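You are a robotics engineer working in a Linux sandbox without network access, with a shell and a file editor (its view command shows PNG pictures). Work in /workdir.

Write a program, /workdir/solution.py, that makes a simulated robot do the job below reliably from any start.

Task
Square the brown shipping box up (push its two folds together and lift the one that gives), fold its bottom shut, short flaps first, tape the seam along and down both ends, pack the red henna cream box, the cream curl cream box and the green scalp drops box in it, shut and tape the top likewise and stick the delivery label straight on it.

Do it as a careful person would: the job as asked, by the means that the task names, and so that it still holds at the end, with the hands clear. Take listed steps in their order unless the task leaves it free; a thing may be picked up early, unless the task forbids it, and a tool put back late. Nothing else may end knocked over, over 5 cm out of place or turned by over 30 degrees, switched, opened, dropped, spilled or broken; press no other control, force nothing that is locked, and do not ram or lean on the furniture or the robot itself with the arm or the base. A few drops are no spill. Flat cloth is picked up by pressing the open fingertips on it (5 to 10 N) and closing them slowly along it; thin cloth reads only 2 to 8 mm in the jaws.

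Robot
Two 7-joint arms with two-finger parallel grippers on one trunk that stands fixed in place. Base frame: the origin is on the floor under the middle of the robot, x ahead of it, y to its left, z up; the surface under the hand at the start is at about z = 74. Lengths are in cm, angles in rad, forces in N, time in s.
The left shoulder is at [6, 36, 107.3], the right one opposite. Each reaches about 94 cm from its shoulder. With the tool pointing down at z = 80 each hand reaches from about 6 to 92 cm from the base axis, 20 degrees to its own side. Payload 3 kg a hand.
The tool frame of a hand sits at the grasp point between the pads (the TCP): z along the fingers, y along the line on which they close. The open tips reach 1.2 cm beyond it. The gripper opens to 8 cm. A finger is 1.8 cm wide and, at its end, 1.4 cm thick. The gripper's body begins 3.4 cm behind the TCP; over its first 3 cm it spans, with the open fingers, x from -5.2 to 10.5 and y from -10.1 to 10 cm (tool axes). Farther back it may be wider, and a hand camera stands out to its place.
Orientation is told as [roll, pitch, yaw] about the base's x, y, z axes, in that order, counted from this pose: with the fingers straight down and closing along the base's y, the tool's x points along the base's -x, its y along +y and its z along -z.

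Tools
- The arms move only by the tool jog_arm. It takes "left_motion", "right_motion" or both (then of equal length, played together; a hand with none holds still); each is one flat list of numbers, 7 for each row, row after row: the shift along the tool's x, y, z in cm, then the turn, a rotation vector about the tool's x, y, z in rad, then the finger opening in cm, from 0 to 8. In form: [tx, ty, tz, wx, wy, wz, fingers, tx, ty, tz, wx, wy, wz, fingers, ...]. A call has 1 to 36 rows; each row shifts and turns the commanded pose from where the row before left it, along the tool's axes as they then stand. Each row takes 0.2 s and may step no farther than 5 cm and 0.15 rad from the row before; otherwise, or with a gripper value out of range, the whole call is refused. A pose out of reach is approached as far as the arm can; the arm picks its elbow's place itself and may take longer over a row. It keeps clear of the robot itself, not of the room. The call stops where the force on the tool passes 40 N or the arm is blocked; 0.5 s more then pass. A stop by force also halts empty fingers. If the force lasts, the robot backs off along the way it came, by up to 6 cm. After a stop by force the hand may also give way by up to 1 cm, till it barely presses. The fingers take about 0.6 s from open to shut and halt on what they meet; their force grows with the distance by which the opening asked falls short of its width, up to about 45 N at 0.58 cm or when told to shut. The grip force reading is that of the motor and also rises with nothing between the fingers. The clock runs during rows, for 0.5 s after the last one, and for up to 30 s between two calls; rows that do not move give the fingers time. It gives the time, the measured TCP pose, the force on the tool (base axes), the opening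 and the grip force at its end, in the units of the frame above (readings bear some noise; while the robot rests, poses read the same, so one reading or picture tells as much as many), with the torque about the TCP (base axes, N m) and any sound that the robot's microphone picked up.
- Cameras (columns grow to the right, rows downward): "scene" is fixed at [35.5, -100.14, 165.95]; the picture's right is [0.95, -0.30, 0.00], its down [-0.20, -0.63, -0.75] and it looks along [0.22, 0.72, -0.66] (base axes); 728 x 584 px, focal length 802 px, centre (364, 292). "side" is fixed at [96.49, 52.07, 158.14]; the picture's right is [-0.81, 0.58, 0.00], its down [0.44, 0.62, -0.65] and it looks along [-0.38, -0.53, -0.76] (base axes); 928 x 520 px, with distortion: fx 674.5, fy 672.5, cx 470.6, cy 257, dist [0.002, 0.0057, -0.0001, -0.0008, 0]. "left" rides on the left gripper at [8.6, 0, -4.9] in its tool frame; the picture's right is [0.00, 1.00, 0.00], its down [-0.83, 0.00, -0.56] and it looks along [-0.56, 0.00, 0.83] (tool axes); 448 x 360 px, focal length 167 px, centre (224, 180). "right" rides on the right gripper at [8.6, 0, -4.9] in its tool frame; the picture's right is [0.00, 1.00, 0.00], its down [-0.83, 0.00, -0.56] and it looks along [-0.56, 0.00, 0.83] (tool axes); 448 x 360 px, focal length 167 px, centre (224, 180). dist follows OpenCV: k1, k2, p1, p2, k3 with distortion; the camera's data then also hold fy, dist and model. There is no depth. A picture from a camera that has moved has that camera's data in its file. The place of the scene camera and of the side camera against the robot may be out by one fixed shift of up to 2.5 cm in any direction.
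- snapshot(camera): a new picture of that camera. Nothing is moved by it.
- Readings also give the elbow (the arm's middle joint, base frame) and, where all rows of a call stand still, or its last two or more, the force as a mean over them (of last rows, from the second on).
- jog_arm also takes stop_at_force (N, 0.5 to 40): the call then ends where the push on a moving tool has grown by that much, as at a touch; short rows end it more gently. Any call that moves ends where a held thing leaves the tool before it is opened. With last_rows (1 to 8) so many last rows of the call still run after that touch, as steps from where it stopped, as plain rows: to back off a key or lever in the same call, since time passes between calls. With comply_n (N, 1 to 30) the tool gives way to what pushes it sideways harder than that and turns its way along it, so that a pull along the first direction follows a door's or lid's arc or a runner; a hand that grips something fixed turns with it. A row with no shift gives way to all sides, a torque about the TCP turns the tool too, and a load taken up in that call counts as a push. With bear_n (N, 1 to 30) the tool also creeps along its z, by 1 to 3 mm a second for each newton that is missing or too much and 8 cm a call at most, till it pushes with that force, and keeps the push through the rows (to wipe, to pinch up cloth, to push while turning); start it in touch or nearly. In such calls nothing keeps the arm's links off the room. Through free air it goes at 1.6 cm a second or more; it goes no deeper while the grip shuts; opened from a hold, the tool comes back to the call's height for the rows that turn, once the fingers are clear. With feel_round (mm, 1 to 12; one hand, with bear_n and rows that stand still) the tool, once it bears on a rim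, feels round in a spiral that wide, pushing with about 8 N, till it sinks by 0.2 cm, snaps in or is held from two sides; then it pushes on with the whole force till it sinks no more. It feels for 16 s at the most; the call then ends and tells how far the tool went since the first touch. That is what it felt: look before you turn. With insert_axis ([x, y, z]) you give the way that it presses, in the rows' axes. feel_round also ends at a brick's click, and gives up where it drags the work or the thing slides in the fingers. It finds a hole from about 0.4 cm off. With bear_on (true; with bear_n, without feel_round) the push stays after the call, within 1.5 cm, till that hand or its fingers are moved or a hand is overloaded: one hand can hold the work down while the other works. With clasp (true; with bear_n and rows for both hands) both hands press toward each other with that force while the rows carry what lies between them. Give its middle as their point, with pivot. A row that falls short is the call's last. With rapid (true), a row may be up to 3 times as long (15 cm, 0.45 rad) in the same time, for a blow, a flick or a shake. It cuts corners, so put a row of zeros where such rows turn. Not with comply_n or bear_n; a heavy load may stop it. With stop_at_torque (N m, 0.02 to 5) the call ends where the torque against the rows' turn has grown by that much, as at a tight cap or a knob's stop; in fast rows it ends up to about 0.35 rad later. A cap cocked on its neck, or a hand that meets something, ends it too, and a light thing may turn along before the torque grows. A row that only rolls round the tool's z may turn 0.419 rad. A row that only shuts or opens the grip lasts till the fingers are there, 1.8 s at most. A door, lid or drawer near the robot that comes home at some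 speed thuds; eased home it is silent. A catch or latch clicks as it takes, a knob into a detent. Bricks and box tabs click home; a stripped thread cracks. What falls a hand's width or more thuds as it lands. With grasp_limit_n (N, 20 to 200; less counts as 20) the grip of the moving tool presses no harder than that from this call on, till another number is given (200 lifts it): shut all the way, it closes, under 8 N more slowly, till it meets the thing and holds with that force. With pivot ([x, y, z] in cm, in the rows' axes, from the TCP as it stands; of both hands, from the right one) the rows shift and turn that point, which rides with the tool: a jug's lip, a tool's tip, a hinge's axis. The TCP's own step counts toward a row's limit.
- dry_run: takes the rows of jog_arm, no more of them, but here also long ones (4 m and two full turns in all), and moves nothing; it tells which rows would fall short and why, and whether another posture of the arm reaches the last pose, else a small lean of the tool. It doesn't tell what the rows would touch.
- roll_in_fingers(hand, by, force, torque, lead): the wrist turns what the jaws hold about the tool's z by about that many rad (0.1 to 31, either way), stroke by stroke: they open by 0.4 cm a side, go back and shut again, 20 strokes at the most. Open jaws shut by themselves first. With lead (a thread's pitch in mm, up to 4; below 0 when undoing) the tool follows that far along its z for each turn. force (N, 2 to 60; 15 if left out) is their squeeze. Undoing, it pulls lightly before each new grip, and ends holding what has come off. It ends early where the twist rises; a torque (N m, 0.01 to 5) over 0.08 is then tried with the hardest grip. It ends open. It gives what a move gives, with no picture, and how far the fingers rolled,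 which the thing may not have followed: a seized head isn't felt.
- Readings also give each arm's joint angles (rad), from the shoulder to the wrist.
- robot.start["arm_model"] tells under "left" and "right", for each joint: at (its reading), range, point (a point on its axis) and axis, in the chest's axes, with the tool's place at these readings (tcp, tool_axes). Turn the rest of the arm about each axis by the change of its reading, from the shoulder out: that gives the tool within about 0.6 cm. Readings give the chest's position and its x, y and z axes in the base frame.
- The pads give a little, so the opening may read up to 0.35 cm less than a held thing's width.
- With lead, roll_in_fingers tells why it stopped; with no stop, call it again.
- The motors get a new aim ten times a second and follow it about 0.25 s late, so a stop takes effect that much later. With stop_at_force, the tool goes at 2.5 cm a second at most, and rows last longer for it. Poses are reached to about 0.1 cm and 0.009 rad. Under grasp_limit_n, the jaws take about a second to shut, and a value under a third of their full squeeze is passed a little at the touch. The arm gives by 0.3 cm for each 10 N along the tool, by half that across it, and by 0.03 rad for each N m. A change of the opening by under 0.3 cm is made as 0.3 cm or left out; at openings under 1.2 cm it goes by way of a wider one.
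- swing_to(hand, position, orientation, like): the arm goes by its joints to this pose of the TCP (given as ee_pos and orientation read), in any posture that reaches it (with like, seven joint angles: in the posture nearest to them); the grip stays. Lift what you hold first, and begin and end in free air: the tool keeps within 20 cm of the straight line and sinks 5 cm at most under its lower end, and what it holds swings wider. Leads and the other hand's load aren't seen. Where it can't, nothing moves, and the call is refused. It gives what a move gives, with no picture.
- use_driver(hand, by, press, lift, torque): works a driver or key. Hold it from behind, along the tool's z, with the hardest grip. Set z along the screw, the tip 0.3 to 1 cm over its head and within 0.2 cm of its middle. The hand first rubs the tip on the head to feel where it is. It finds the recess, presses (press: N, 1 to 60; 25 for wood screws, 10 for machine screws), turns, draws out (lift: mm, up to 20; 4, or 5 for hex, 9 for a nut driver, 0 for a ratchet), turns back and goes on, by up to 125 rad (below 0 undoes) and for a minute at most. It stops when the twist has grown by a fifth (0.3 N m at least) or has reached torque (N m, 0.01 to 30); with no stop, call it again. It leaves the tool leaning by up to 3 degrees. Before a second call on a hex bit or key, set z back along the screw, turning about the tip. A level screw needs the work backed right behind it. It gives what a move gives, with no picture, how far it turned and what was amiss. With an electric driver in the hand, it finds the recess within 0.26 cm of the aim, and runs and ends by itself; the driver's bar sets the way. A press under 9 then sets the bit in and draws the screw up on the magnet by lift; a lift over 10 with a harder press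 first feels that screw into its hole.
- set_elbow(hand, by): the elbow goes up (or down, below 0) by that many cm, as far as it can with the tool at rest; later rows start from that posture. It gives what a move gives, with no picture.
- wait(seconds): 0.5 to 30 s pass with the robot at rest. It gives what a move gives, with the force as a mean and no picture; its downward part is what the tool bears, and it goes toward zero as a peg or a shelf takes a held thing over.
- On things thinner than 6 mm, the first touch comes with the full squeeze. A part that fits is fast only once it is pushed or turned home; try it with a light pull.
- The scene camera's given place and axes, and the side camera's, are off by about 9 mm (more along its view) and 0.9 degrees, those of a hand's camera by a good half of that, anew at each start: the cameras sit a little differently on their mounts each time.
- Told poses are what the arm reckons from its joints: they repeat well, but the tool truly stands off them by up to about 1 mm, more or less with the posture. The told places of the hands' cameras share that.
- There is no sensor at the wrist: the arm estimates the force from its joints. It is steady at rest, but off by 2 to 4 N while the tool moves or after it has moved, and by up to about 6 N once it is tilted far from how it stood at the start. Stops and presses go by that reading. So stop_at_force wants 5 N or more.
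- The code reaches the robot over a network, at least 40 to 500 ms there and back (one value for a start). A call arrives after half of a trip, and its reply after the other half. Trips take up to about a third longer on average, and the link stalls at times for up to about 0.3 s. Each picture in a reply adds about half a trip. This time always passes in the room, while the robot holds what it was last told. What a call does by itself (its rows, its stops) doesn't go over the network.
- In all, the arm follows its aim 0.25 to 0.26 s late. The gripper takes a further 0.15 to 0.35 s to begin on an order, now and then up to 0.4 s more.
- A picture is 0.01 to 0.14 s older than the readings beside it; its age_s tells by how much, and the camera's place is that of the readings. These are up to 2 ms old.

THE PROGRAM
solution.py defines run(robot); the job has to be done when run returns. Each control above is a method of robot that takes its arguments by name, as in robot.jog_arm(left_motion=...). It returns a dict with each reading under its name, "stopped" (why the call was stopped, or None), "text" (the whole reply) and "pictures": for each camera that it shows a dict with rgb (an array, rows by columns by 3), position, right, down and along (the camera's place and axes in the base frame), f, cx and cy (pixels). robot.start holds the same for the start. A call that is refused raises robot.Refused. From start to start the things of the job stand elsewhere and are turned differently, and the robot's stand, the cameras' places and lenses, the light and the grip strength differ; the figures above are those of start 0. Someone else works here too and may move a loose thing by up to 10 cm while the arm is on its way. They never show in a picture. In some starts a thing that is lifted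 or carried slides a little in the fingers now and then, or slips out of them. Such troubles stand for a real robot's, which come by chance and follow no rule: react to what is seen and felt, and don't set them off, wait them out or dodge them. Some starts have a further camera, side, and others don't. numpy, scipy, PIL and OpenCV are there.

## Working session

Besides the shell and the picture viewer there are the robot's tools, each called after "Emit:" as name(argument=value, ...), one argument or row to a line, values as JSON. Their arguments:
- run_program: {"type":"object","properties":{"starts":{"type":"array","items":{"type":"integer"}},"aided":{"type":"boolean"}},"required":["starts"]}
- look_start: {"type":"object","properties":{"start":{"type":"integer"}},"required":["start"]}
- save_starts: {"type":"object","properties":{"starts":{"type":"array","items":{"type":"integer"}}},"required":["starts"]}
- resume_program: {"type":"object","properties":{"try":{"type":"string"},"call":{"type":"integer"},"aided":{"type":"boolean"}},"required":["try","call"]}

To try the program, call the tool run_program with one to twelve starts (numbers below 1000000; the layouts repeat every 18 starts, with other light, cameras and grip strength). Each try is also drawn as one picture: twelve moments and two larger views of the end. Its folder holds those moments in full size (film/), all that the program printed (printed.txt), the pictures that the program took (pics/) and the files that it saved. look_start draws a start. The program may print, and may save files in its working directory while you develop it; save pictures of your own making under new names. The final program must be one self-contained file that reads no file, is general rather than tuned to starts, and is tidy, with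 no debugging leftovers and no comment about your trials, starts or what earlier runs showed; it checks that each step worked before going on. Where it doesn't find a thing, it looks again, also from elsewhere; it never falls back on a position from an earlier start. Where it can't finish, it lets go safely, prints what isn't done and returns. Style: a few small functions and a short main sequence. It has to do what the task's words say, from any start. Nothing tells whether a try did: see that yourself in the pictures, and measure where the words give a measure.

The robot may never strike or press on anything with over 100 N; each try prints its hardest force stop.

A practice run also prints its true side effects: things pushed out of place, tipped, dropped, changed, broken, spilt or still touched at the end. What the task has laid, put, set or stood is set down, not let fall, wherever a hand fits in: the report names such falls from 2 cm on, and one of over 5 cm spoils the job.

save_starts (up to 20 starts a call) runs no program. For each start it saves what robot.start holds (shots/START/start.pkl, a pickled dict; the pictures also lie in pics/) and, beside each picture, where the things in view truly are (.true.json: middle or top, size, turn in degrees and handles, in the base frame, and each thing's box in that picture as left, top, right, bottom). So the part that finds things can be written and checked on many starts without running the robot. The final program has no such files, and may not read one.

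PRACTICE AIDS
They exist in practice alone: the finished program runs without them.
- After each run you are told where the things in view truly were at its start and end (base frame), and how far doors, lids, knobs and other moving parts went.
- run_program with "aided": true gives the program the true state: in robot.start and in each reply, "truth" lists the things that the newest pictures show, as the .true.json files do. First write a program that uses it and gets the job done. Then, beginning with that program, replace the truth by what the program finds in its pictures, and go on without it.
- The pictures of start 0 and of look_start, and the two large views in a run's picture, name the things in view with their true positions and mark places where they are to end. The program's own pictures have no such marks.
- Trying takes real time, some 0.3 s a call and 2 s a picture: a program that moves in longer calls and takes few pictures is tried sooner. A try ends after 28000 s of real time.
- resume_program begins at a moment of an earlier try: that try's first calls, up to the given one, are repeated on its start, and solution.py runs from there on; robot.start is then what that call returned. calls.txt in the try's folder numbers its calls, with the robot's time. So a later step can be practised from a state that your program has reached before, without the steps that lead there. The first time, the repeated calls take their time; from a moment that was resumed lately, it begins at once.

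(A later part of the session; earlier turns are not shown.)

```bash
cd /workdir; cat src/d_plan.py src/e_steps.py
```

```text
# ---------------------------------------------------------------- planning where things go

# Footprints are lists of rectangles (x from, x to, y from, y to), each in the frame of its thing.
FLAT = [(-20.5, 20.5, -13.6, 13.6)]
GUN = [(-10, 3, -1.2, 1.2), (3, 14.5, -4.7, 8), (14.5, 21, -4.7, 1)]
FALLEN_GUN = [(-10, 3, -1.2, 1.2), (3, 14.5, -6, 6), (14.5, 21, -3, 3)]
GUN_HAND = [(-4, 6, -10.2, 10.2), (-11, -4, -3, 3)]
FOREARM = [(-20, 7, -7, 7)]
PRESSING_HAND = [(-3.2, 5.2, -10.2, 10.2), (-10.5, -3.2, -3, 3)]
FEEDER = [(-3.4, 8.6, -5.9, 5.9), (-5.7, -3.4, -3.8, 3.8)]
LABEL_HAND = [(-21, -5.7, -5, 5), (-12, -4, -11, 11)]
GRIP_OFFSET = 2.65                      # a carton is held this far off its middle, so that the hand fits in the box
CARTON_HAND = [(-.8, 7.8, -10.2, 10.2), (-7.9, -.8, -3, 3)]
SQUARING_HANDS = [(-29.2, 26.3, -10.2, 10.2), (-36.5, 33.5, -2.5, 2.5)]
SQUARING_FINGERS = [(-27.5, 24, -4.5, 4.5)]
BOX = [(-12.4, 12.4, -8.9, 8.9)]
FLIPPING = [(-14.5, 14.5, -22, 22), (-18, 18, -9, 9)]
TAPING = [(-36, 19, -4, 4), *BOX]
FOLD_YAW, TAPE_YAW, PACK_YAW = -25, 30, -19


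def carton_print(name, fingers=False):
    length, width, _ = CARTONS[name]
    return [(GRIP_OFFSET - 1, GRIP_OFFSET + 1, -width / 2 - 2.3, width / 2 + 2.3) if fingers
            else (-length / 2, length / 2, -width / 2, width / 2)]


def covered(pose, footprint):
    """The cells of the map under a footprint."""
    x, y, _ = np.moveaxis(Frame(*pose).local(level(0)), -1, 0)
    return np.any([(a < x) & (x < b) & (c < y) & (y < d) for a, b, c, d in footprint], 0)


def clearance(taken):
    """A map of the distance from the cells that are taken, negative within them."""
    return CELL * (distance_transform_edt(~taken) - distance_transform_edt(taken))


def crowding(room, poses, footprint, margin):
    """How far a footprint at each of the poses comes within the margin of what a clearance map shows."""
    points = np.concatenate([(np.linspace(a, b, int((b - a) / 2.5) + 2)[:, None]
                              + 1j * np.linspace(c, d, int((d - c) / 2.5) + 2)).ravel() for a, b, c, d in footprint])
    at = (poses[..., :2] - CORNER) @ [[1], [1j]] + np.exp(1j * np.radians(poses[..., 2:])) * points
    return np.maximum(margin - map_coordinates(room, [at.real / CELL, at.imag / CELL], order=1, mode="nearest").min(-1), 0)


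def turned(poses, yaw):
    return poses * (1, 1, 0) + (0, 0, yaw)


def overreach(hand, poses, least, most):
    distance = norm(poses[..., :2] - SHOULDER[hand], axis=-1)
    return np.maximum(np.maximum(least - distance, distance - most), 0)


def map_room(bot, views):
    """Maps how far each place is from an obstacle (room), from that or the table's edge (table), and the same without the gun (bare)."""
    part, count = share(views, "table", level(TABLE))
    gun, feeder = covered(bot.place["gun"], GUN), covered(bot.place["label"], FEEDER)
    loose = np.any([gun, covered(bot.place["flat"], FLAT)] + [covered(bot.place[n], carton_print(n)) for n in CARTONS], 0)
    free = (part * count > np.minimum(count / 2, 1.5)) | (clearance(loose) < 1.5)
    free = cv2.morphologyEx(free.astype(np.uint8), cv2.MORPH_CLOSE, np.ones((11, 11))) > 0
    bot.bare, bot.table = clearance(feeder | ~free), clearance(gun | feeder | ~free)
    bot.room = clearance(gun | feeder | ~free & (GRID[..., 0] > 62))


def choose_work_place(bot):
    """Where the box is to stand, and at which yaw it is to be turned over."""
    poses = block(range(47, 58), range(-23, -7), (PACK_YAW, -8, 4))
    cost = (crowding(bot.room, poses, FLIPPING, 2) + crowding(bot.table, poses, [(-14, 14, -9, 9)], 1)
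            + overreach("left", poses, 0, 71.5) / 2)
    return poses[(10 * cost + norm((poses - (55, -15, PACK_YAW)) * (1, .7, .2), axis=1)).argmin()]


def choose_taping_place(bot):
    """Where the tape gun has room at both ends of the box."""
    poses = block(range(53, 61), range(-25, -12), (TAPE_YAW,))
    cost = crowding(bot.room, poses, TAPING, 3) + overreach("right", poses, 52, 99) + overreach("left", poses, 0, 75) / 2
    return poses[(10 * cost + norm(poses[:, :2] - (55.5, -16), axis=1)).argmin()]


def label_hand(bot):
    """The left hand takes the label unless that is too far for it."""
    return "right" if overreach("left", Frame(*bot.place["label"]).world((-20, 0, 0)), 0, 78) else "left"


def choose_label_place(bot):
    """Where the shut box leaves room for the hand that takes the label."""
    now, yaws = bot.place["box"][:3], range(-35, 31 if label_hand(bot) == "left" else -19, 5)
    poses = block(range(46, 59), range(-28, -9), yaws)
    room = np.minimum(bot.table, clearance(covered(bot.place["label"], LABEL_HAND)))
    cost = crowding(room, poses, BOX, 2.5) + overreach("left", poses, 0, 75) / 2
    return poses[(10 * cost + norm((poses - now) * (1, 1, .1), axis=1)).argmin()]


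def choose_box_path(bot, start, goal):
    """The poses through which the standing box gets to a goal by turns and two moves across its length."""
    paths = []
    for one, two in itertools.product((start[2], goal[2], FOLD_YAW, TAPE_YAW), repeat=2):
        across = np.array([rz(one)[:, 1], rz(two)[:, 1]])
        lengths = np.linalg.solve(across @ across.T + .01 * np.eye(2), across @ (goal - start))
        middle, end = start + np.cumsum(lengths[:, None] * across, 0)
        stops = [start, turned(start, one), turned(middle, one), turned(middle, two), turned(end, two), turned(end, goal[2])]
        paths.append(np.linspace(stops[:-1], stops[1:], 7, axis=1).reshape(-1, 3))
    paths = np.array(paths)
    cost = crowding(bot.room, paths, BOX, 3) + crowding(bot.table, paths, BOX, 0) + overreach("left", paths, 0, 81)
    length = norm(np.diff(paths, axis=1) * (1, 1, .15), axis=2).sum(1)
    return paths[(10 * cost.max(1) + 25 * np.maximum(norm(paths[:, -1] - goal, axis=1) - 1.2, 0) + length).argmin()]


def choose_flat_path(bot):
    """The poses through which the flat box is slid to where both hands have room to square it up."""
    start = bot.place["flat"]
    goals = block(range(49, 64), range(-30, -6), range(-105, -79, 5))
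    wrists = goals[:, :2] + 37.6 * np.c_[cos(goals[:, 2] - 100), sin(goals[:, 2] - 100)]    # of the hand that stands it up
    cost = (crowding(bot.table, goals, FLAT, 1) + crowding(bot.room, goals, FLAT, 3.5) + crowding(bot.room, goals, SQUARING_HANDS, 1.5)
            + overreach("right", wrists, 15.5, 99))
    goal = goals[(10 * cost + norm((goals - (58, -23, -95)) * (1, .5, .15), axis=1)).argmin()]
    stops = block(range(42, 70, 2), range(-40, -7, 2), np.linspace(start[2], goal[2], 5))
    paths = np.concatenate([np.linspace(start, stops, 8, axis=1), np.linspace(stops, goal, 8, axis=1)[:, 1:]], 1)
    cost = crowding(bot.room, paths, FLAT, 2.5) ** 2 + crowding(bot.table, paths, FLAT, -7) ** 2
    length = norm(np.diff(paths, axis=1) * (1, 1, .3), axis=2).sum(1)
    return paths[(10 * cost.sum(1) + length).argmin()]


def work_zone(bot, path):
    """The cells that have to be free of cartons."""
    shifts = [*choose_box_path(bot, turned(bot.work, FOLD_YAW), bot.taping), *choose_box_path(bot, bot.taping, bot.work)]
    prints = [(path[-1], SQUARING_FINGERS), (bot.work, FLIPPING), (bot.taping, TAPING),
              *[(pose, FLAT) for pose in path], *[(pose, BOX) for pose in shifts]]
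    return np.any([covered(*item) for item in prints], 0)


def neighbours(bot, name, flat=True):
    """A clearance map of the other things that lie loose on the table."""
    prints = {"box": BOX, **{other: carton_print(other) for other in CARTONS}, **({"flat": FLAT} if flat else {})}
    others = [covered(bot.place[other][:3], prints[other]) for other in prints if other != name and other in bot.place]
    return clearance(np.any(others, 0))


def grasp_cost(bot, name, poses, margin=0):
    """How badly the left hand fits round a carton at poses whose yaw is the hand's."""
    return (crowding(bot.room, poses, CARTON_HAND, margin + .6)
            + crowding(neighbours(bot, name, False), poses, carton_print(name, True), margin)
            + np.maximum(abs(poses[:, 2] - WRIST["left"]) - 135, 0) / 5 + overreach("left", poses, 26, 78))


def choose_grasp(bot, name):
    """The carton's pose with the yaw that the hand is to take, and whether the hand fits there."""
    poses = np.array([turned(bot.place[name], wrap(bot.place[name][2] + half, WRIST["left"])) for half in (0, 180)])
    cost = grasp_cost(bot, name, poses)
    best = (cost + abs(poses[:, 2] - WRIST["left"]) / 1000).argmin()
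    return poses[best], cost[best] < .3


def choose_nudge(bot, name):
    """A short slide that takes a carton to where the hand fits round it."""
    start, shifts = bot.place[name], block(range(-12, 13), range(-12, 13), (0,))
    paths = np.linspace(start, start + shifts, 8, axis=1)
    cost = (crowding(np.minimum(bot.table, neighbours(bot, name)), paths, carton_print(name), .5).sum(1)
            + grasp_cost(bot, name, choose_grasp(bot, name)[0] + shifts, 1.5))
    return paths[(5 * cost + norm(shifts, axis=1)).argmin()]


def choose_gun_path(bot, rest):
    """A slide, as short as may be, that takes a fallen gun to where the right arm has room to grip it."""
    start, others = bot.place[rest], neighbours(bot, rest)
    goals, room = start + block(range(-30, 21, 2), range(-24, 21, 2), range(-60, 61, 30)), np.minimum(bot.bare, others)
    wrists = np.c_[goals[:, :2] - 7 * np.c_[cos(goals[:, 2]), sin(goals[:, 2])], np.zeros(len(goals))]
    paths = np.linspace(start, goals, 8, axis=1)
    cost = (crowding(room, paths, FALLEN_GUN, 0).mean(1) + crowding(room, goals, GUN_HAND, 1.5) + crowding(others, wrists, FOREARM, 2)
            + overreach("right", goals, 30, 76) + np.maximum(abs(wrap(goals[:, 2] - WRIST["right"])) - 130, 0) / 20)
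    return paths[(10 * cost + norm((goals - start) * (1, 1, .2), axis=1)).argmin()]


def choose_parking(bot, name, zone):
    """A place for a carton outside the work zone."""
    poses, footprint = block(np.arange(34, 76, 1.5), np.arange(4, 48, 1.5), range(-150, 1, 30)), carton_print(name)
    cost = (crowding(bot.table, poses, footprint, 3) + crowding(clearance(zone), poses, footprint, 2.5)
            + crowding(neighbours(bot, name), poses, footprint, 4) + grasp_cost(bot, name, poses, 1)
            + overreach("left", poses, 37, 99))
    return poses[(20 * cost + norm((poses - (52, 18, -90)) * (1, 1, .05), axis=1)).argmin()]


# ---------------------------------------------------------------- finding things

SURVEY = [((48, 25, 108, 0), (48, -48, 108, 0)), ((54, 12, 101, 80), (60, -30, 101, -80)), ((62, 3, 106, 0), (62, -40, 106, 0)),
          ((60, 12, 100, -90), (60, -42, 100, 90)), ((56, 8, 98, -170), (58, -33, 98, 170))]


def tour(bot, lift):
    """Pictures of the table from a round of poses, as (hand, picture)."""
    pictures = []
    for poses in SURVEY:
        bot.go(*[bot.above(hand, vec(x, y, z + lift), yaw, 8) for hand, (x, y, z, yaw) in zip(HANDS, poses)], step=4.5)
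        pictures += [(hand, bot.picture(hand)) for hand in HANDS]
    return pictures


def locate(views, name, near=None, enough=.55):
    """Of the places that look like a thing, the one where its shape fits best. Gives the fit's quality and the pose."""
    fits = []
    for pose in search(views, *PATTERNS[name], near):
        (pose,), (quality,) = fit(views, [MODELS[name]], [orient_flat(views, pose) if name == "flat" else pose], WIDE)
        fits.append((quality, pose))
        if quality >= enough:
            break
    return max(fits, key=lambda result: result[0])


def survey(bot):
    """Finds everything on the table, calibrates the hand cameras on it and chooses where to work."""
    pictures = tour(bot, 4 * bot.attempt)
    bot.colour = {hand: table_colour([picture for side, picture in pictures if side == hand]) for hand in HANDS}
    views = [View(hand, picture, bot.colour[hand], bot.mount[hand]) for hand, picture in pictures]
    models = [MODELS[name] for name in THINGS]
    poses, qualities = fit(views, models, [locate(views, name, enough=0)[1] for name in THINGS], calibrate=True)
    if qualities.min() < .55:
        poses, qualities = fit(views, models, [locate(views, name)[1] for name in THINGS], calibrate=True)
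    if qualities.min() < .4:
        raise Trouble("not everything on the table was recognised")
    bot.place = dict(zip(THINGS, poses))
    map_room(bot, views)
    bot.work, bot.taping = choose_work_place(bot), choose_taping_place(bot)


def find(bot, name, views):
    """Updates the place of a thing from new views. Tells by how much it has shifted."""
    before = bot.place[name]
    (pose,), (quality,) = fit(views, [MODELS[name]], [before])
    if quality < .55:
        quality, pose = max((quality, pose), locate(views, name, before), key=lambda result: result[0])
    if quality < (.35 if name in ("flat", *CARTONS) else .8 if name == "label" else .5):
        raise Trouble(f"the {name} is not where it was")
    bot.place[name] = pose
    return norm(pose[:2] - before[:2]) + abs(wrap(pose[2] - before[2], 0, 180)) / 10


def look_around(bot):
    return [View(hand, picture, bot.colour[hand], bot.mount[hand]) for hand, picture in tour(bot, 6)]


def find_again(bot, names):
    """Looks for things all over the table."""
    views = look_around(bot)
    for name in names:
        bot.place[name] = locate(views, name)[1]
        find(bot, name, views)


def watch(bot, centre, height):
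    """Views of a place from both sides."""
    def watching(hand):
        position, yaw = vec(centre[0] - 3, centre[1] + 21.5 * SIDE[hand], height), -83 * SIDE[hand]
        return [bot.above(hand, position, yaw)[0], (position, rz(yaw) @ ry(-22) @ down(), 8)]

    bot.go(*[[bot.raised(hand, height - 4)] for hand in HANDS])
    bot.go(*map(watching, HANDS))
    return bot.look(*HANDS)


def find_box(bot, rims=None):
    """Measures the box, trying the heights of its rim that are possible. Gives the views."""
    pose, rims = bot.place["box"], rims or [bot.rim]
    for lift in (0, 5):
        views = watch(bot, pose, (rims[-1] or ON_FLAPS) + 18.5 + lift)
        trials = [(rim, np.r_[pose[:6], angle, angle] if rim else np.r_[pose[:3], angle, pose[4:]])
                  for rim in rims for angle in ((0, 50, 90) if rim else (12, 40, 65, 87))]
        quality, pose, rim = max(((*fit_box(views, *trial), trial[0]) for trial in trials), key=lambda result: result[0])
        note(bot, "box", views, quality, pose, rim)
        if quality > .45:
            bot.place["box"], bot.rim = pose, rim
            return views
        pose = np.r_[pose[:2], bot.place["box"][2:]]
    raise Trouble("the box was not recognised")


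def close_in(bot, name, stance, heights):
    """Comes down over a thing by stages and looks at each, starting anew if the thing has been moved.

    stance gives (position, yaw, gap) for each hand that is to work on the thing.
    """
    for _ in range(5):
        bot.go(**{hand: [bot.raised(hand, position[2] + heights[0])] for hand, (position, _, _) in stance().items()})
        for height in heights:
            routes = {hand: bot.above(hand, position + (0, 0, height), *rest) for hand, (position, *rest) in stance().items()}
            bot.go(**routes)
            if find(bot, name, bot.look(*routes)) > 1.5:
                break
        else:
            return {hand: (position, down(yaw), gap) for hand, (position, yaw, gap) in stance().items()}
    raise Trouble(f"the {name} does not stay in its place")


# ---------------------------------------------------------------- making room

def slide(bot, hand, name, plan, spot, gap, force, heights, turn=None):
    """Presses the fingertips on a spot of a thing and slides it through the poses that plan gives.

    turn is the hand's yaw against the thing's; unless it is given, the fingertips stand along the thing.
    """
    def pressing(pose, turn):
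        return Frame(*pose, TABLE).world(spot) + (0, 0, 1.7), pose[2] + turn, gap

    middle = plan()[:, 2].mean()
    turn = wrap(middle + 90, WRIST[hand], 180) - middle if turn is None else turn
    over = close_in(bot, name, lambda: {hand: pressing(bot.place[name], turn)}, heights)[hand]
    bot.go(**{hand: [over]}, step=2)
    bot.go(**{hand: [(over[0] - (0, 0, 1.3), None, None)]}, step=.06, stop_at_force=5)
    path = plan()
    bot.go(**{hand: [grip(gap)] * 4}, bear_n=force)
    height = bot.aim[hand][0][2]
    route = [(vec(*position[:2], height), down(yaw), gap) for position, yaw, _ in (pressing(pose, turn) for pose in path)]
    bot.go(**{hand: route}, step=1.5, turn=5, bear_n=force)
    bot.place[name] = path[-1]
    bot.go(**{hand: [bot.raised(hand, height + heights[0])]})
    bot.take_pose(hand)
    find(bot, name, bot.look(hand))


def holding_carton(name, pose, depth):
    """Where the left hand holds a carton at a pose, with its grasp point at a depth under the top."""
    return Frame(*pose, TABLE).world((GRIP_OFFSET, 0, CARTONS[name][2] - depth)), pose[2], CARTONS[name][1] + 1.7


def pick(bot, name, depth):
    """Takes a carton with the left hand and lifts it."""
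    (_, width, height), bot.depth = CARTONS[name], depth
    bot.go(right=bot.above("right", HOME["right"], 0))
    for _ in range(3):
        if not choose_grasp(bot, name)[1]:
            slide(bot, "left", name, lambda: choose_nudge(bot, name), (0, 0, height), 4, 6, (14, 7))
        yaw = choose_grasp(bot, name)[0][2]
        grasp = close_in(bot, name, lambda: {"left": holding_carton(
            name, turned(bot.place[name], wrap(bot.place[name][2], yaw, 180)), depth)}, (16, 7.5))["left"]
        if choose_grasp(bot, name)[1]:
            break
    bot.go([(grasp[0] + (0, 0, depth + 2), *grasp[1:])], step=2.5)
    if bot.go([grasp], stop_at_force=7):
        raise Trouble(f"the fingers did not pass the {name} carton")
    bot.go([grip(0)] * 3, grasp_limit_n=20)
    if abs(bot.read("left", "finger_gap") - width) > .6:
        raise Trouble(f"the {name} carton was not gripped")
    bot.holding = name
    bot.go([bot.raised("left", TABLE + 14)], step=2.5)
    note(bot, "held_" + name, bot.look("left"))


def release(bot, hand, gap):
    bot.holding = None
    bot.go(**{hand: [grip(gap)] * 3})


def set_aside(bot, name):
    """Sets the carton in the hand down where it is out of the way."""
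    pose = choose_parking(bot, name, bot.zone)
    position, yaw, gap = holding_carton(name, pose, bot.depth)
    bot.go([bot.raised("left", bot.rim + 15 if bot.rim else TABLE + 12)], step=2.5)
    bot.go(bot.above("left", vec(*position[:2], bot.aim["left"][0][2]), yaw) + [(position + (0, 0, 2.5), None, None)], step=3)
    bot.go([(position, None, None)], stop_at_force=6)
    release(bot, "left", gap)
    bot.place[name] = pose
    bot.go([bot.raised("left", TABLE + 18)])
    find(bot, name, bot.look("left"))


def make_room(bot):
    """Sets the cartons that are in the way aside and slides the flat box to where it can be squared up."""
    if bot.attempt:
        find_again(bot, ["flat", *CARTONS])
    for _ in range(8):
        path = choose_flat_path(bot)
        bot.zone = work_zone(bot, path)
        in_way = [name for name in CARTONS if crowding(clearance(bot.zone), bot.place[name], carton_print(name), .7)]
        if in_way:
            name = max(in_way, key=lambda name: bot.place[name][1] + 99 * choose_grasp(bot, name)[1])
            pick(bot, name, .9)
            set_aside(bot, name)
        elif norm((path[-1] - path[0]) * (1, 1, .3)) > 1.8:
            bot.go(bot.above("left", HOME["left"], 0))
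            slide(bot, "right", "flat", lambda: choose_flat_path(bot), (3, 0, 1.4), 8, 12, (24, 14))
        else:
            return
    raise Trouble("the flat box could not be brought into place")


# ---------------------------------------------------------------- squaring up

PUSHES = [(0, 1.15), (8, 1.1), (14, .7), (20, .4), (30, .2), (40, .1), *[(angle, 0) for angle in range(50, 91, 10)]]


def square_up(bot):
    """Pushes the folds together, lifts the one that gives, and bends a short flap in to keep the box open."""
    def lying():
        if "flat" in bot.place:
            return Frame(*bot.place["flat"], TABLE), 0
        *pose, skew = bot.place["box"][:4]
        return Frame(*Frame(*pose).world((8.5 - WALL * sin(skew), 0, 0))[:2], pose[2], TABLE), 90 - skew

    def pushing(side, angle, push, height=0):
        """As the box opens, the body of the left hand takes over from its fingers, and rises to keep the wrist clear."""
        rise = max(angle - 50, 0) / 20
        x, z = ((-20.5 + push - max(.8, 5.2 - ((5 + rise) * cos(angle) - .3) / max(sin(angle), .1)), 1.5 + rise) if side > 0 else
                (4.35 + 17 * cos(angle) - push, max(1.5, .9 + 17 * sin(angle) - rise / 2)))
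        return lying()[0](x, 0, z + height, down(90 - 90 * side), 5)

    def bending(angle, back=0.):
        """The end of the left hand's body bends the flap."""
        return flat.tip(vec(-21.5 - back, -5.7, 3.5) + rz(angle) @ (0, -6.5, 0), down(90 + 1.25 * angle), (0, -10.1, 0))

    if "flat" in bot.place:
        close_in(bot, "flat", lambda: {hand: (pushing(SIDE[hand], 0, -1.2)[0], lying()[0].yaw + 90 - 90 * SIDE[hand], 5)
                                       for hand in HANDS}, (24, 16))
    else:
        find_box(bot)
        bot.both(pushing, [(lying()[1], -3, 22)])
    flat, opened = lying()
    bot.both(pushing, [(opened, -1.2)], step=1.5)
    bot.place.pop("flat", None)
    bot.place["box"] = vec(*flat.world((-8.5 + WALL * cos(opened), 0, 0))[:2], flat.yaw, 90 - opened, 0, 0, 0, 0)
    bot.both(pushing, [(opened, np.interp(opened, *zip(*PUSHES)))], step=.5)
    bot.both(pushing, [step for step in PUSHES if step[0] > opened], step=.8)
    bot.place["box"] = vec(*flat.world((-8.5, 0, 0))[:2], flat.yaw, 12, 26, 0, 0, 0)
    # Leaning past square, the box is held open by the right hand alone. Its flap swings in only nearer to square.
    bot.go(right=[flat(3.3, 0, 14.2)], step=.5)
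    bot.go(right=[grip(5)] * 5, bear_n=24, bear_on=True)
    bot.go([flat(-29, 0, 4), flat(-33.5, 0, 8), flat(-34, -12.4, 8, down(90), 0), bending(0, 1.5), bending(0)])
    bot.go(right=[(bot.aim["right"][0] + .8 * flat.axes[:, 0], None, None), grip(5)], step=.3, bear_n=22, bear_on=True)
    bot.go([bending(angle) for angle in range(10, 61, 10)] + [grip(0)] * 5, step=.7)
    bot.go([bending(30, 1), bending(0, 2)], step=1.5)
    bot.go([flat(-34, -12, 27)], [flat(5.5, 0, 16.5), flat(10, 0, 27)], step=2)
    bot.take_pose("right")
    find_box(bot)
    if bot.place["box"][3] > 24:
        raise Trouble("the box did not stay open")


def stand_up(bot):
    """Takes the open box by a bottom flap and stands it on its top flaps."""
    def carrying(centre, yaw, height, pitch):
        return Frame(*centre, yaw, TABLE + height)(*rx(-pitch) @ vec(0, -11.55, rise), rx(90 - pitch) @ down())

    if bot.attempt:
        find_box(bot, (None, ON_FLAPS))
        if bot.rim:
            return
        if bot.place["box"][3] > 24:
            square_up(bot)
    middle, yaw, rise = bot.place["box"][:2], bot.place["box"][2], WALL * cos(bot.place["box"][3])
    top = Frame(*middle, yaw, TABLE + 2 * rise + .3)
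    bot.go(bot.above("left", top.world((-13, -15.5, 17)), yaw, 6), bot.above("right", HOME["right"], 0))
    bot.go([top(-14, -13.5, 12, rx(60) @ down()), top(-14, -16, 0, rx(90) @ down()), top(0, -16, 0)])
    bot.go([top(0, -11.55, 0)], step=2)
    bot.go([grip(0)] * 3, grasp_limit_n=200)
    if not .1 < bot.read("left", "finger_gap") < .7:
        release(bot, "left", 6)
        raise Trouble("the flap was not gripped")
    bot.holding = "box"
    upright = bot.work[:2] + ((rz(FOLD_YAW) - rz(yaw)) @ (0, rise, 0))[:2]
    bot.go([carrying(middle, yaw, 14.5, 12), carrying(.7 * middle + .3 * upright, yaw, 21, 45), carrying(upright, yaw, 22, 90),
            carrying(bot.work[:2], FOLD_YAW, 22, 90), carrying(bot.work[:2], FOLD_YAW, 16.5, 90)], step=2.5, turn=7)
    bot.go([carrying(bot.work[:2], FOLD_YAW, 13.4, 90)], stop_at_force=7)
    release(bot, "left", 3)
    bot.go([bot.raised("left", TABLE + 38)])
    bot.place["box"][:3], bot.rim = turned(bot.work, FOLD_YAW), ON_FLAPS
    find_box(bot)
```

```bash
cd /workdir; cat dev.py; cat ex.py; cat build.sh sm.sh lg.sh tl.sh; cat nv.py ed.py
```

```text
# ================= dev harness
import pickle, os, time, traceback, json
CFG = %CFG%
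LOG = open('log.txt', 'a', buffering=1); TRUTH = {}; NOTES = []; N = [0]; BOT = [None]; EX = {}
def fm(v, n=1): return ','.join('0' if abs(x) < .5 * 10 ** -n else '%.*f' % (n, x) for x in np.atleast_1d(v))
def log(*a): print(*a, file=LOG)
def brief(T):
    o = {}
    for n, t in T.items():
        if 'now' in t:
            k = ''.join(w[0] for w in n.split()[1:])
            if k == 'bw': o['W'] = 180 - t['now']
            elif k[1] == 'w': o['W'] = t['now']
            elif abs(t['now']) > 1.5 and not (k[1] == 'b' and abs(t['now'] - 90) < 1): o[k[:2]] = t['now']
    s = ' '.join('%s=%.0f' % kv for kv in sorted(o.items()))
    if 'box' in T: b = T['box']; s += f" B {fm(b['centre'])} y{b['yaw']:.0f} t{b['tilt']}"
    return s
class Spy:
    def __init__(s, r): s.r, s.start, s.Refused, s.lastb, s.seen = r, r.start, r.Refused, '', []
    def __getattr__(s, name):
        def call(**kw):
            R = getattr(s.r, name)(**kw); N[0] += 1; BOT[0].now = R.get('t', 0)
            T = {t['name'].replace('brown shipping box', 'box'): t for t in R.get('truth') or []}
            for t in T.values(): t['n'] = N[0]
            TRUTH.update(T)
            fr = [f for f in traceback.extract_stack()[:-1] if f.name not in ('go', 'both', 'look', 'picture', '<listcomp>', 'swing', 'home', 'wait', 'release')][-1]
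            t = f"#{N[0]} {fr.name}:{fr.lineno} {name[:4]} {kw.get('camera', '')}"
            if 'left_ee_pos' in R:
                for h in HANDS:
                    if h + '_motion' in kw or kw.get('hand') == h:
                        t += f" |{h[0]} {fm(R[h + '_ee_pos'])} e {fm(np.array(R[h + '_ee_pos']) - BOT[0].aim[h][0]) if name == 'jog_arm' else ''} F {fm(R[h + '_force'], 0)} g{R[h + '_finger_gap']:.1f}" + (f"/{R[h + '_grip_force']:.0f}" if R[h + '_grip_force'] > 3 else '')
                        if CFG.get('q') or 'out of reach' in R['text']: t += ' q' + fm(R[h + '_joint angles']) + ' E' + fm(R[h + '_elbow'], 0)
                        if h == 'right' and BOT[0].holding == 'gun': t += ' T%.2f' % (vec(*R['right_ft_torque']) @ Rotation.from_euler('xyz', R['right_orientation']).as_matrix() @ down() @ GUN_LEAN.T)[2]
                ex = [l for l in R['text'].split('\n') if not l.startswith(('t:', 'left_', 'right_', 'chest', 'stops so far', 'left joints', 'right joints')) and l not in s.seen and not (l.startswith('hardest') and s.seen.append(l))]
                if ex: t += ' !! ' + ' '.join(ex).replace('the force on the tool', 'F').split('; the commanded')[0][:260]
            hn = BOT[0].holding
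            if hn and hn != 'box' and 'left_ee_pos' in R:
                tn = dict(red='red henna cream box', cream='cream curl cream box', green='green scalp drops box', label='delivery label', gun='red tape gun')[hn]
                if tn in T:
                    h = 'right' if hn == 'gun' else 'left'; A = Rotation.from_euler('xyz', R[h + '_orientation']).as_matrix() @ down()
                    t += f" H {fm((vec(*T[tn]['centre']) - R[h + '_ee_pos']) @ A @ (GUN_LEAN.T if hn == 'gun' else np.eye(3)), 2 if hn == 'gun' else 1)} t{T[tn].get('tilt')}"
            b = brief(T)
            if b and b != s.lastb: t += ' || ' + b; s.lastb = b
            log(t); return R
        return call
def true_pose(name):
    T = TRUTH
    try:
        if name == 'flat':
            a, b = [vec(*T[k]['centre'][:2]) for k in ('box left wall', 'box back wall')]; d = (b - a) / norm(b - a)
            return vec(*a + 12 * d, np.degrees(np.arctan2(d[1], d[0])))
        if name == 'gun':
            g = T['red tape gun']; return vec(*(vec(*g['centre']) + rz(g['yaw']) @ vec(-5.36, -1.67, 0))[:2], g['yaw'])
        if name in ('box', 'tube'):
            f, k = vec(*T['box']['centre']), vec(*T['box back wall']['centre']); W = 180 - T['box back wall']['now']; y = T['box']['yaw']
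            if name == 'tube': return vec(*(f + rz(y) @ vec(8.5, 0, 0))[:2], y, W)
            y = wrap(y, 0, 180); d = (k - f) @ rz(y)
            return vec(*(f + k)[:2] / 2, y, d[0] / d[1])
        t = T[dict(red='red henna cream box', cream='cream curl cream box', green='green scalp drops box', label='delivery label')[name]]
        return vec(*t['centre'][:2], t['yaw'] + 90)
    except KeyError: return None
def err(name, p):
    t = true_pose(name)
    return '' if t is None else 'err ' + fm([*(p - t)[:2], wrap(p[2] - t[2], 0, 180), *(p[3:len(t)] - t[3:])], 2)
_View = View
class View(_View):
    def __init__(s, hand, picture, table, mount): _View.__init__(s, hand, picture, table, mount); s.raw = (hand, picture, table, mount.copy())
def note(bot, tag, views, *r):
    if r:
        t = true_pose('box' if r[2] else 'tube'); e = ''
        if t is not None:
            if r[2]: t[3] = np.degrees(np.arctan(t[3]))
            else: t[:2] += (rz(t[2]) @ (-8.5 + 8.6 * cos(t[3]), 0, 0))[:2]; t[3] = 90 - t[3]
            e = 'err ' + fm(r[1][:4] - t)
        log('    box', r[2], fm(r[1]), 'q%.2f' % r[0], e)
    pickle.dump(dict(tag=tag, n=N[0], views=[v.raw for v in views], truth=dict(TRUTH), place={k: np.array(v) for k, v in bot.place.items()}, rim=bot.rim,
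                     aim=dict(bot.aim), pose={h: bot.pose(h) for h in HANDS}, true={k: true_pose(k) for k in ('box', 'tube', 'gun', 'label')}), open('n%03d_%s.pkl' % (N[0], tag), 'wb'))
_fit = fit
def fit(views, models, guesses, *a, **k):
    t = time.process_time(); P, Q = _fit(views, models, guesses, *a, **k)
    for m, p, q in zip(models, P, Q):
        n = [k for k in MODELS if MODELS[k] is m]
        if n: log('    fit', *n, fm(p), 'q%.2f' % q, err(n[0], p) if n else '', 't%.1f' % (time.process_time() - t))
    if k.get('calibrate'): note(BOT[0], 'survey', views)
    return P, Q
def variant():
    for k in range(99):
        try: os.mkdir(f'/workdir/st/v{k}'); log('VARIANT', k); print('variant', k); return k
        except FileExistsError: pass
def run(robot):
    import glob
    first = 0
    if robot.start.get('t', 1) > 0:
        files = sorted(glob.glob('/workdir/runs/*_' + os.getcwd().split('_')[-1] + '/state*.pkl'))[::-1]
        for f in files:
            state, n, T = pickle.load(open(f, 'rb'))
            if n and -.1 < robot.start['t'] - state['reply']['t'] < CFG.get('tol', 3.5) and CFG.get('src', '') in f: break
        else: print('no state', robot.start['t'], os.getcwd(), len(files)); return
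        first = int(f.split('state')[1][:-4]); bot = BOT[0] = Bot(Spy(robot)) if 'left_ee_pos' in robot.start else Bot.__new__(Bot)
        bot.sounds = []; bot.__dict__.update(state); bot.robot = Spy(robot); TRUTH.update(T); N[0] = n; log('from', f)
    else: bot = BOT[0] = Bot(Spy(robot))
    for k in range(first, CFG.get('last', len(STEPS) - 1) + 1):
        pickle.dump(({a: b for a, b in bot.__dict__.items() if a != 'robot'}, N[0], TRUTH), open(f'state{k}.pkl', 'wb'))
        log(f"== {k} {STEPS[k][0]} call {N[0]} t {bot.reply['t']:.0f}")
        def step(b, f=EX.get(k, STEPS[k][1])):
            try: f(b)
            except Exception as e:
                log('XX', ' <- '.join(f'{f.name}:{f.lineno}' for f in traceback.extract_tb(e.__traceback__)[::-1][:-1]), repr(e)[:200]); print('step', k, 'call', N[0], end=' ')
                if 'truth' in robot.start or 1:
                    for c in ('scene',):
                        try: bot.robot.snapshot(camera=c)
                        except Exception: pass
                raise
        try: ok = step(bot) or True if CFG.get('once') else attempt(bot, step)
        except Exception as e: ok = False; print(repr(e)[:150])
        if not ok: print('FAILED', k, STEPS[k][0], 'call', N[0]); return
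        if k == 0 and bot.work is not None: log('    work', fm(bot.work))
    if 'last' not in CFG: attempt(bot, let_go)
    print('done', N[0], bot.reply['t'])
_go = Bot.go
def go(self, left=(), right=(), **o):
    if o.get('step') == .7 and not right:
        for w in left[:8]: _go(self, [w], **o)
        return
    return _go(self, left, right, **o)
Bot.go = go
#!/bin/bash
# build.sh -> final solution ; build.sh "dict(...)" [ex.py] -> with dev harness (and an experiment)
cd /workdir; cat src/*.py > solution.py; rm -rf st/v[0-9]*
if [ -n "$1" ]; then python3 - "$1" <<'Q'
import sys
open('/workdir/solution.py','a').write(open('/workdir/dev.py').read().replace('%CFG%',sys.argv[1]))
Q
fi
[ -n "$2" ] && cat $2 >> solution.py
cd /tmp && python3 -c "exec(open('/workdir/solution.py').read())" && wc -l /workdir/solution.py
#!/bin/bash
# sm.sh RUN : summary per start
for d in /workdir/runs/$1_*; do echo "--- $(basename $d) $(grep -m1 -o 'g2.2/[0-9]*' $d/log.txt) $(grep '^==' $d/log.txt | awk '{printf "%s:%s ",$2,$(NF-2)}')"
grep -n "^XX\|leant\|passed its limit\|out of reach\|    label\|    packed\|    taped\|blocked\|crack\|tear" $d/log.txt | grep -v "^[0-9]*:XX.*passed its" | sed 's/ jog_.*!!/ !!/; s/go:[0-9]* <- //; s/approached as far as the arm can//; s/ || .*//; s/rip //g; s/(the readings.*//' | cut -d: -f2- | cut -c1-${2:-150} | awk '/^    packed/{printf "P %s %s %.2f | ",$2,$3,$4; p=1; next} {if(p) print ""; p=0; print}'; done
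#!/bin/bash
# lg.sh RUN from to [width]: log lines between two call numbers
awk -v a=$2 -v b=$3 '/^#/{n=substr($1,2)+0} n>=a&&n<=b' /workdir/runs/$1/log.txt | grep -v " snap [lrs]" | sed 's/ jog_  */ /; s/ g8.0//g; s/ e 0,0,0 / /g' | cut -c1-${4:-190}
#!/bin/bash
# tl.sh RUN : compact taping log
grep -v " snap [lrs]\|^    fit" /workdir/runs/$1/log.txt | sed -n '/take_gun/,$p' | sed 's/ || .* B / B /; s/ || .*//; s/go:[0-9]* //; s/ jog_  */ /; s/ e [-0-9.,]* / /g; s/ g8.0//g; s/!! heard://; s/|[rl] [-0-9.,]* //g; s/ q[-0-9.,]*//g; s/:[0-9]* / /' | cut -c1-${2:-130}
# offline access to notes
import pickle,glob,sys,os
src=''.join(open(f).read() for f in sorted(glob.glob('/workdir/src/*.py'))); exec(src)
def load(f):
    d=pickle.load(open(f,'rb')); d['V']=[View(*v) for v in d['views']]; d['f']=f.split('runs/')[-1]; return d
def notes(pat): return [load(f) for p in pat.split(',') for f in sorted(glob.glob('/workdir/runs/'+p))]
def sheet(ims,cols,w=None,name='a'):
    if w: ims=[cv2.resize(i,(w,int(w*i.shape[0]/i.shape[1])),interpolation=cv2.INTER_AREA if w<i.shape[1] else cv2.INTER_CUBIC) for i in ims]
    ims=list(ims)+[ims[0]*0]*(-len(ims)%cols)
    cv2.imwrite(f'/workdir/v/{name}.png',np.vstack([np.hstack(ims[k:k+cols]) for k in range(0,len(ims),cols)])[...,::-1])
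def pic(d,k,g=.7): return np.ascontiguousarray((255*(d['views'][k][1]['rgb']/255.)**g).astype('u1'))
def txt(i,t): cv2.putText(i,t,(3,14),0,.45,(255,255,0),1); return i
def fm(v,n=1): return ','.join('%.*f'%(n,x) for x in np.atleast_1d(v))
def sub(f,a,b,n=1):
    s=open('/workdir/src/'+f).read(); assert s.count(a)>=1,(f,a); assert n==0 or s.count(a)==n,(f,a,s.count(a)); open('/workdir/src/'+f,'w').write(s.replace(a,b))
def between(f,a,b,new):
    s=open('/workdir/src/'+f).read(); i=s.index(a); j=s.index(b,i) if b else len(s); open('/workdir/src/'+f,'w').write(s[:i]+new+s[j:])
```

```bash
cd /workdir; grep -n "^==" runs/082_start65/log.txt | head -8; ./lg.sh 082_start65 135 160 260 | grep -v "^    fit"; grep -n "" runs/082_start65/calls.txt | sed -n '140,156p' | cut -c1-150
```

```text
1:== 0 finding the things call 0 t 0
30:== 1 making room call 15 t 20
86:== 2 squaring up call 61 t 120
111:== 3 standing the box call 82 t 173
125:== 4 folding the bottom call 94 t 207
153:== 5 taping the bottom call 118 t 262
272:== 6 turning the box over call 220 t 528
307:== 7 packing the green carton call 251 t 598
#136 close_in:754 |r 68.8,-56.6,89.8 e 0,0.2,-0.1 F 0,0,-0 g6.0
#138 take_gun:1065 |r 65.1,-56.6,88.3 e -0.1,0.2,0 F 0,1,-0 g4.5
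#139 take_gun:1067 |r 68.6,-56.6,76.8 e -0.1,0.1,-0.1 F 0,0,0 g4.5 || W=88 bb=49 fb=50 rb=99
#140 take_gun:1069 |r 68.5,-56.6,76.8 e -0.2,0.1,-0.1 F 1,1,0 g2.2/44
#141 take_gun:1074 |r 68.6,-56.6,87.9 e -0.1,0.1,-0.1 F 1,0,-5 g2.2/44 T-0.03 H -4.38,1.72,-0.10 t0 || W=88 bb=49 fb=50 lb=98 rb=99
#142 take_gun:1075 |r 58.0,-51.9,103.9 e 0,0.1,-0.1 F 1,0,-4 g2.2/44 T0.16 H -4.40,1.74,-0.18 t0
#143 run_gun:1145 |l 46.8,-19.5,99.7 e 0,-0.1,0 F 0,2,0 H -4.39,1.76,-0.10 t0
#144 run_gun:1146 |l 46.9,-19.6,94.3 e 0.1,-0.2,0.7 F 0,2,11 g7.9 H -4.41,1.75,-0.09 t0 || W=88 bb=89 fb=88 lb=98 rb=98
#145 run_gun:1147 |r 67.7,-7.2,106.9 e -0.1,0.1,-0.1 F 3,-1,-3 g2.2/44 T0.26 H -4.41,1.74,-0.09 t90 || W=88 lb=97 rb=98
#146 run_gun:1150 |r 65.8,-8.3,110.9 e 0,0.2,-0.1 F 9,1,-4 g2.2/44 T-1.12 !! heard: rip H -4.44,1.77,-0.21 t89
#147 run_gun:1151 |r 66.1,-8.1,113.9 e -0.1,0.1,-0.2 F 3,0,-3 g2.2/44 T0.14 H -4.41,1.74,-0.09 t90
#148 run_gun:1152 |r 66.1,-8.1,112.8 e 0,0.2,1.7 F 3,-2,-3 g2.2/44 T0.18 !! heard: rip stopped in row 7 (right hand): F changed by as much as was asked H -4.42,1.70,-0.10 t90
    roller 11.21,0.21,1.68
#149 run_gun:1157 |l 46.9,-19.5,94.2 e 0.1,-0.1,0.6 F 3,4,10 |r 58.7,-12.7,112.8 e 0.1,0,0.5 F 4,0,11 g2.2/44 T-0.00 !! heard: rip, rip H -4.48,1.70,-0.14 t90
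#150 run_gun:1158 |l 49.9,-9.0,95.1 e 0,-0.1,0 F -1,2,0 H -4.46,1.75,-0.13 t90
#151 run_gun:1159 |l 49.9,-9.0,94.3 e 0,-0.1,0.7 F -3,2,13 H -4.45,1.70,-0.15 t90
#152 run_gun:1160 |r 38.8,-24.3,111.9 e 7.5,4.1,7.0 F 1,-2,-2 g2.2/44 T0.18 !! heard: rip, rip, rip stopped in row 26 (right hand): F passed its limit at 42 N (the readings are from after the stop) H -4.47,1.73,-0.11 t90
XX go:164 <- run_gun:1160 <- tape:1173 Trouble('stopped in row 26 (right hand): the force on the tool passed its limit at 42 N (the readings are from after the stop); the commanded pose is now the measured one')
#154 let_go:1320 |l 50.0,-9.0,108.6 e -0.1,0,-0.1 F 0,2,-1 |r 38.8,-24.2,120.9 e -0.1,0.1,0 F 3,-2,-3 g2.2/44 T0.11 !! heard: snap H -4.41,1.78,-0.19 t90 || W=88 lb=97 rb=98 B 58.7,-22.8,87.6 y30 t90
#155 let_go:1321 swin  |l 48.0,25.1,108.0 e  F 0,2,-1 H -4.46,1.73,-0.19 t90
#156 let_go:1321 swin  |r 48.0,-48.1,108.0 e  F 2,0,-4 g2.2/44 T0.14 H -4.39,1.78,-0.15 t17
#157 put_gun_back:1079 |r 68.9,-56.6,89.1 e 0.2,0.2,0.2 F 0,0,-4 g2.2/44 T-0.13 H -4.41,1.72,-0.11 t0
#158 put_gun_back:1080 |r 69.0,-56.6,78.6 e 0.3,0.1,0.2 F 1,0,-3 g2.2/44 T-0.07 H -4.45,1.78,-0.15 t1 || W=88 rb=98 B 58.7,-22.8,87.6 y30 t90
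#159 put_gun_back:1081 |r 68.9,-56.6,77.1 e 0.2,0.2,0.2 F 0,0,-4 g2.2/44 T-0.03 H -4.39,1.72,-0.07 t0
#160 put_gun_back:1082 |r 69.0,-56.5,77.2 e 0.3,0.2,0.2 F 1,0,0 g4.5
140:140 313.8 s jog_arm
141:141 315.8 s jog_arm
142:142 318.6 s jog_arm
143:143 322.6 s jog_arm
144:144 324.9 s jog_arm
145:145 332.4 s jog_arm
146:146 334.3 s jog_arm
147:147 337.1 s jog_arm
148:148 339.4 s jog_arm
149:149 342.4 s jog_arm
150:150 346.3 s jog_arm
151:151 348.1 s jog_arm
152:152 354.1 s jog_arm
153:153 354.6 s snapshot
154:154 357.6 s jog_arm
155:155 359.9 s swing_to
156:156 362.7 s swing_to
```

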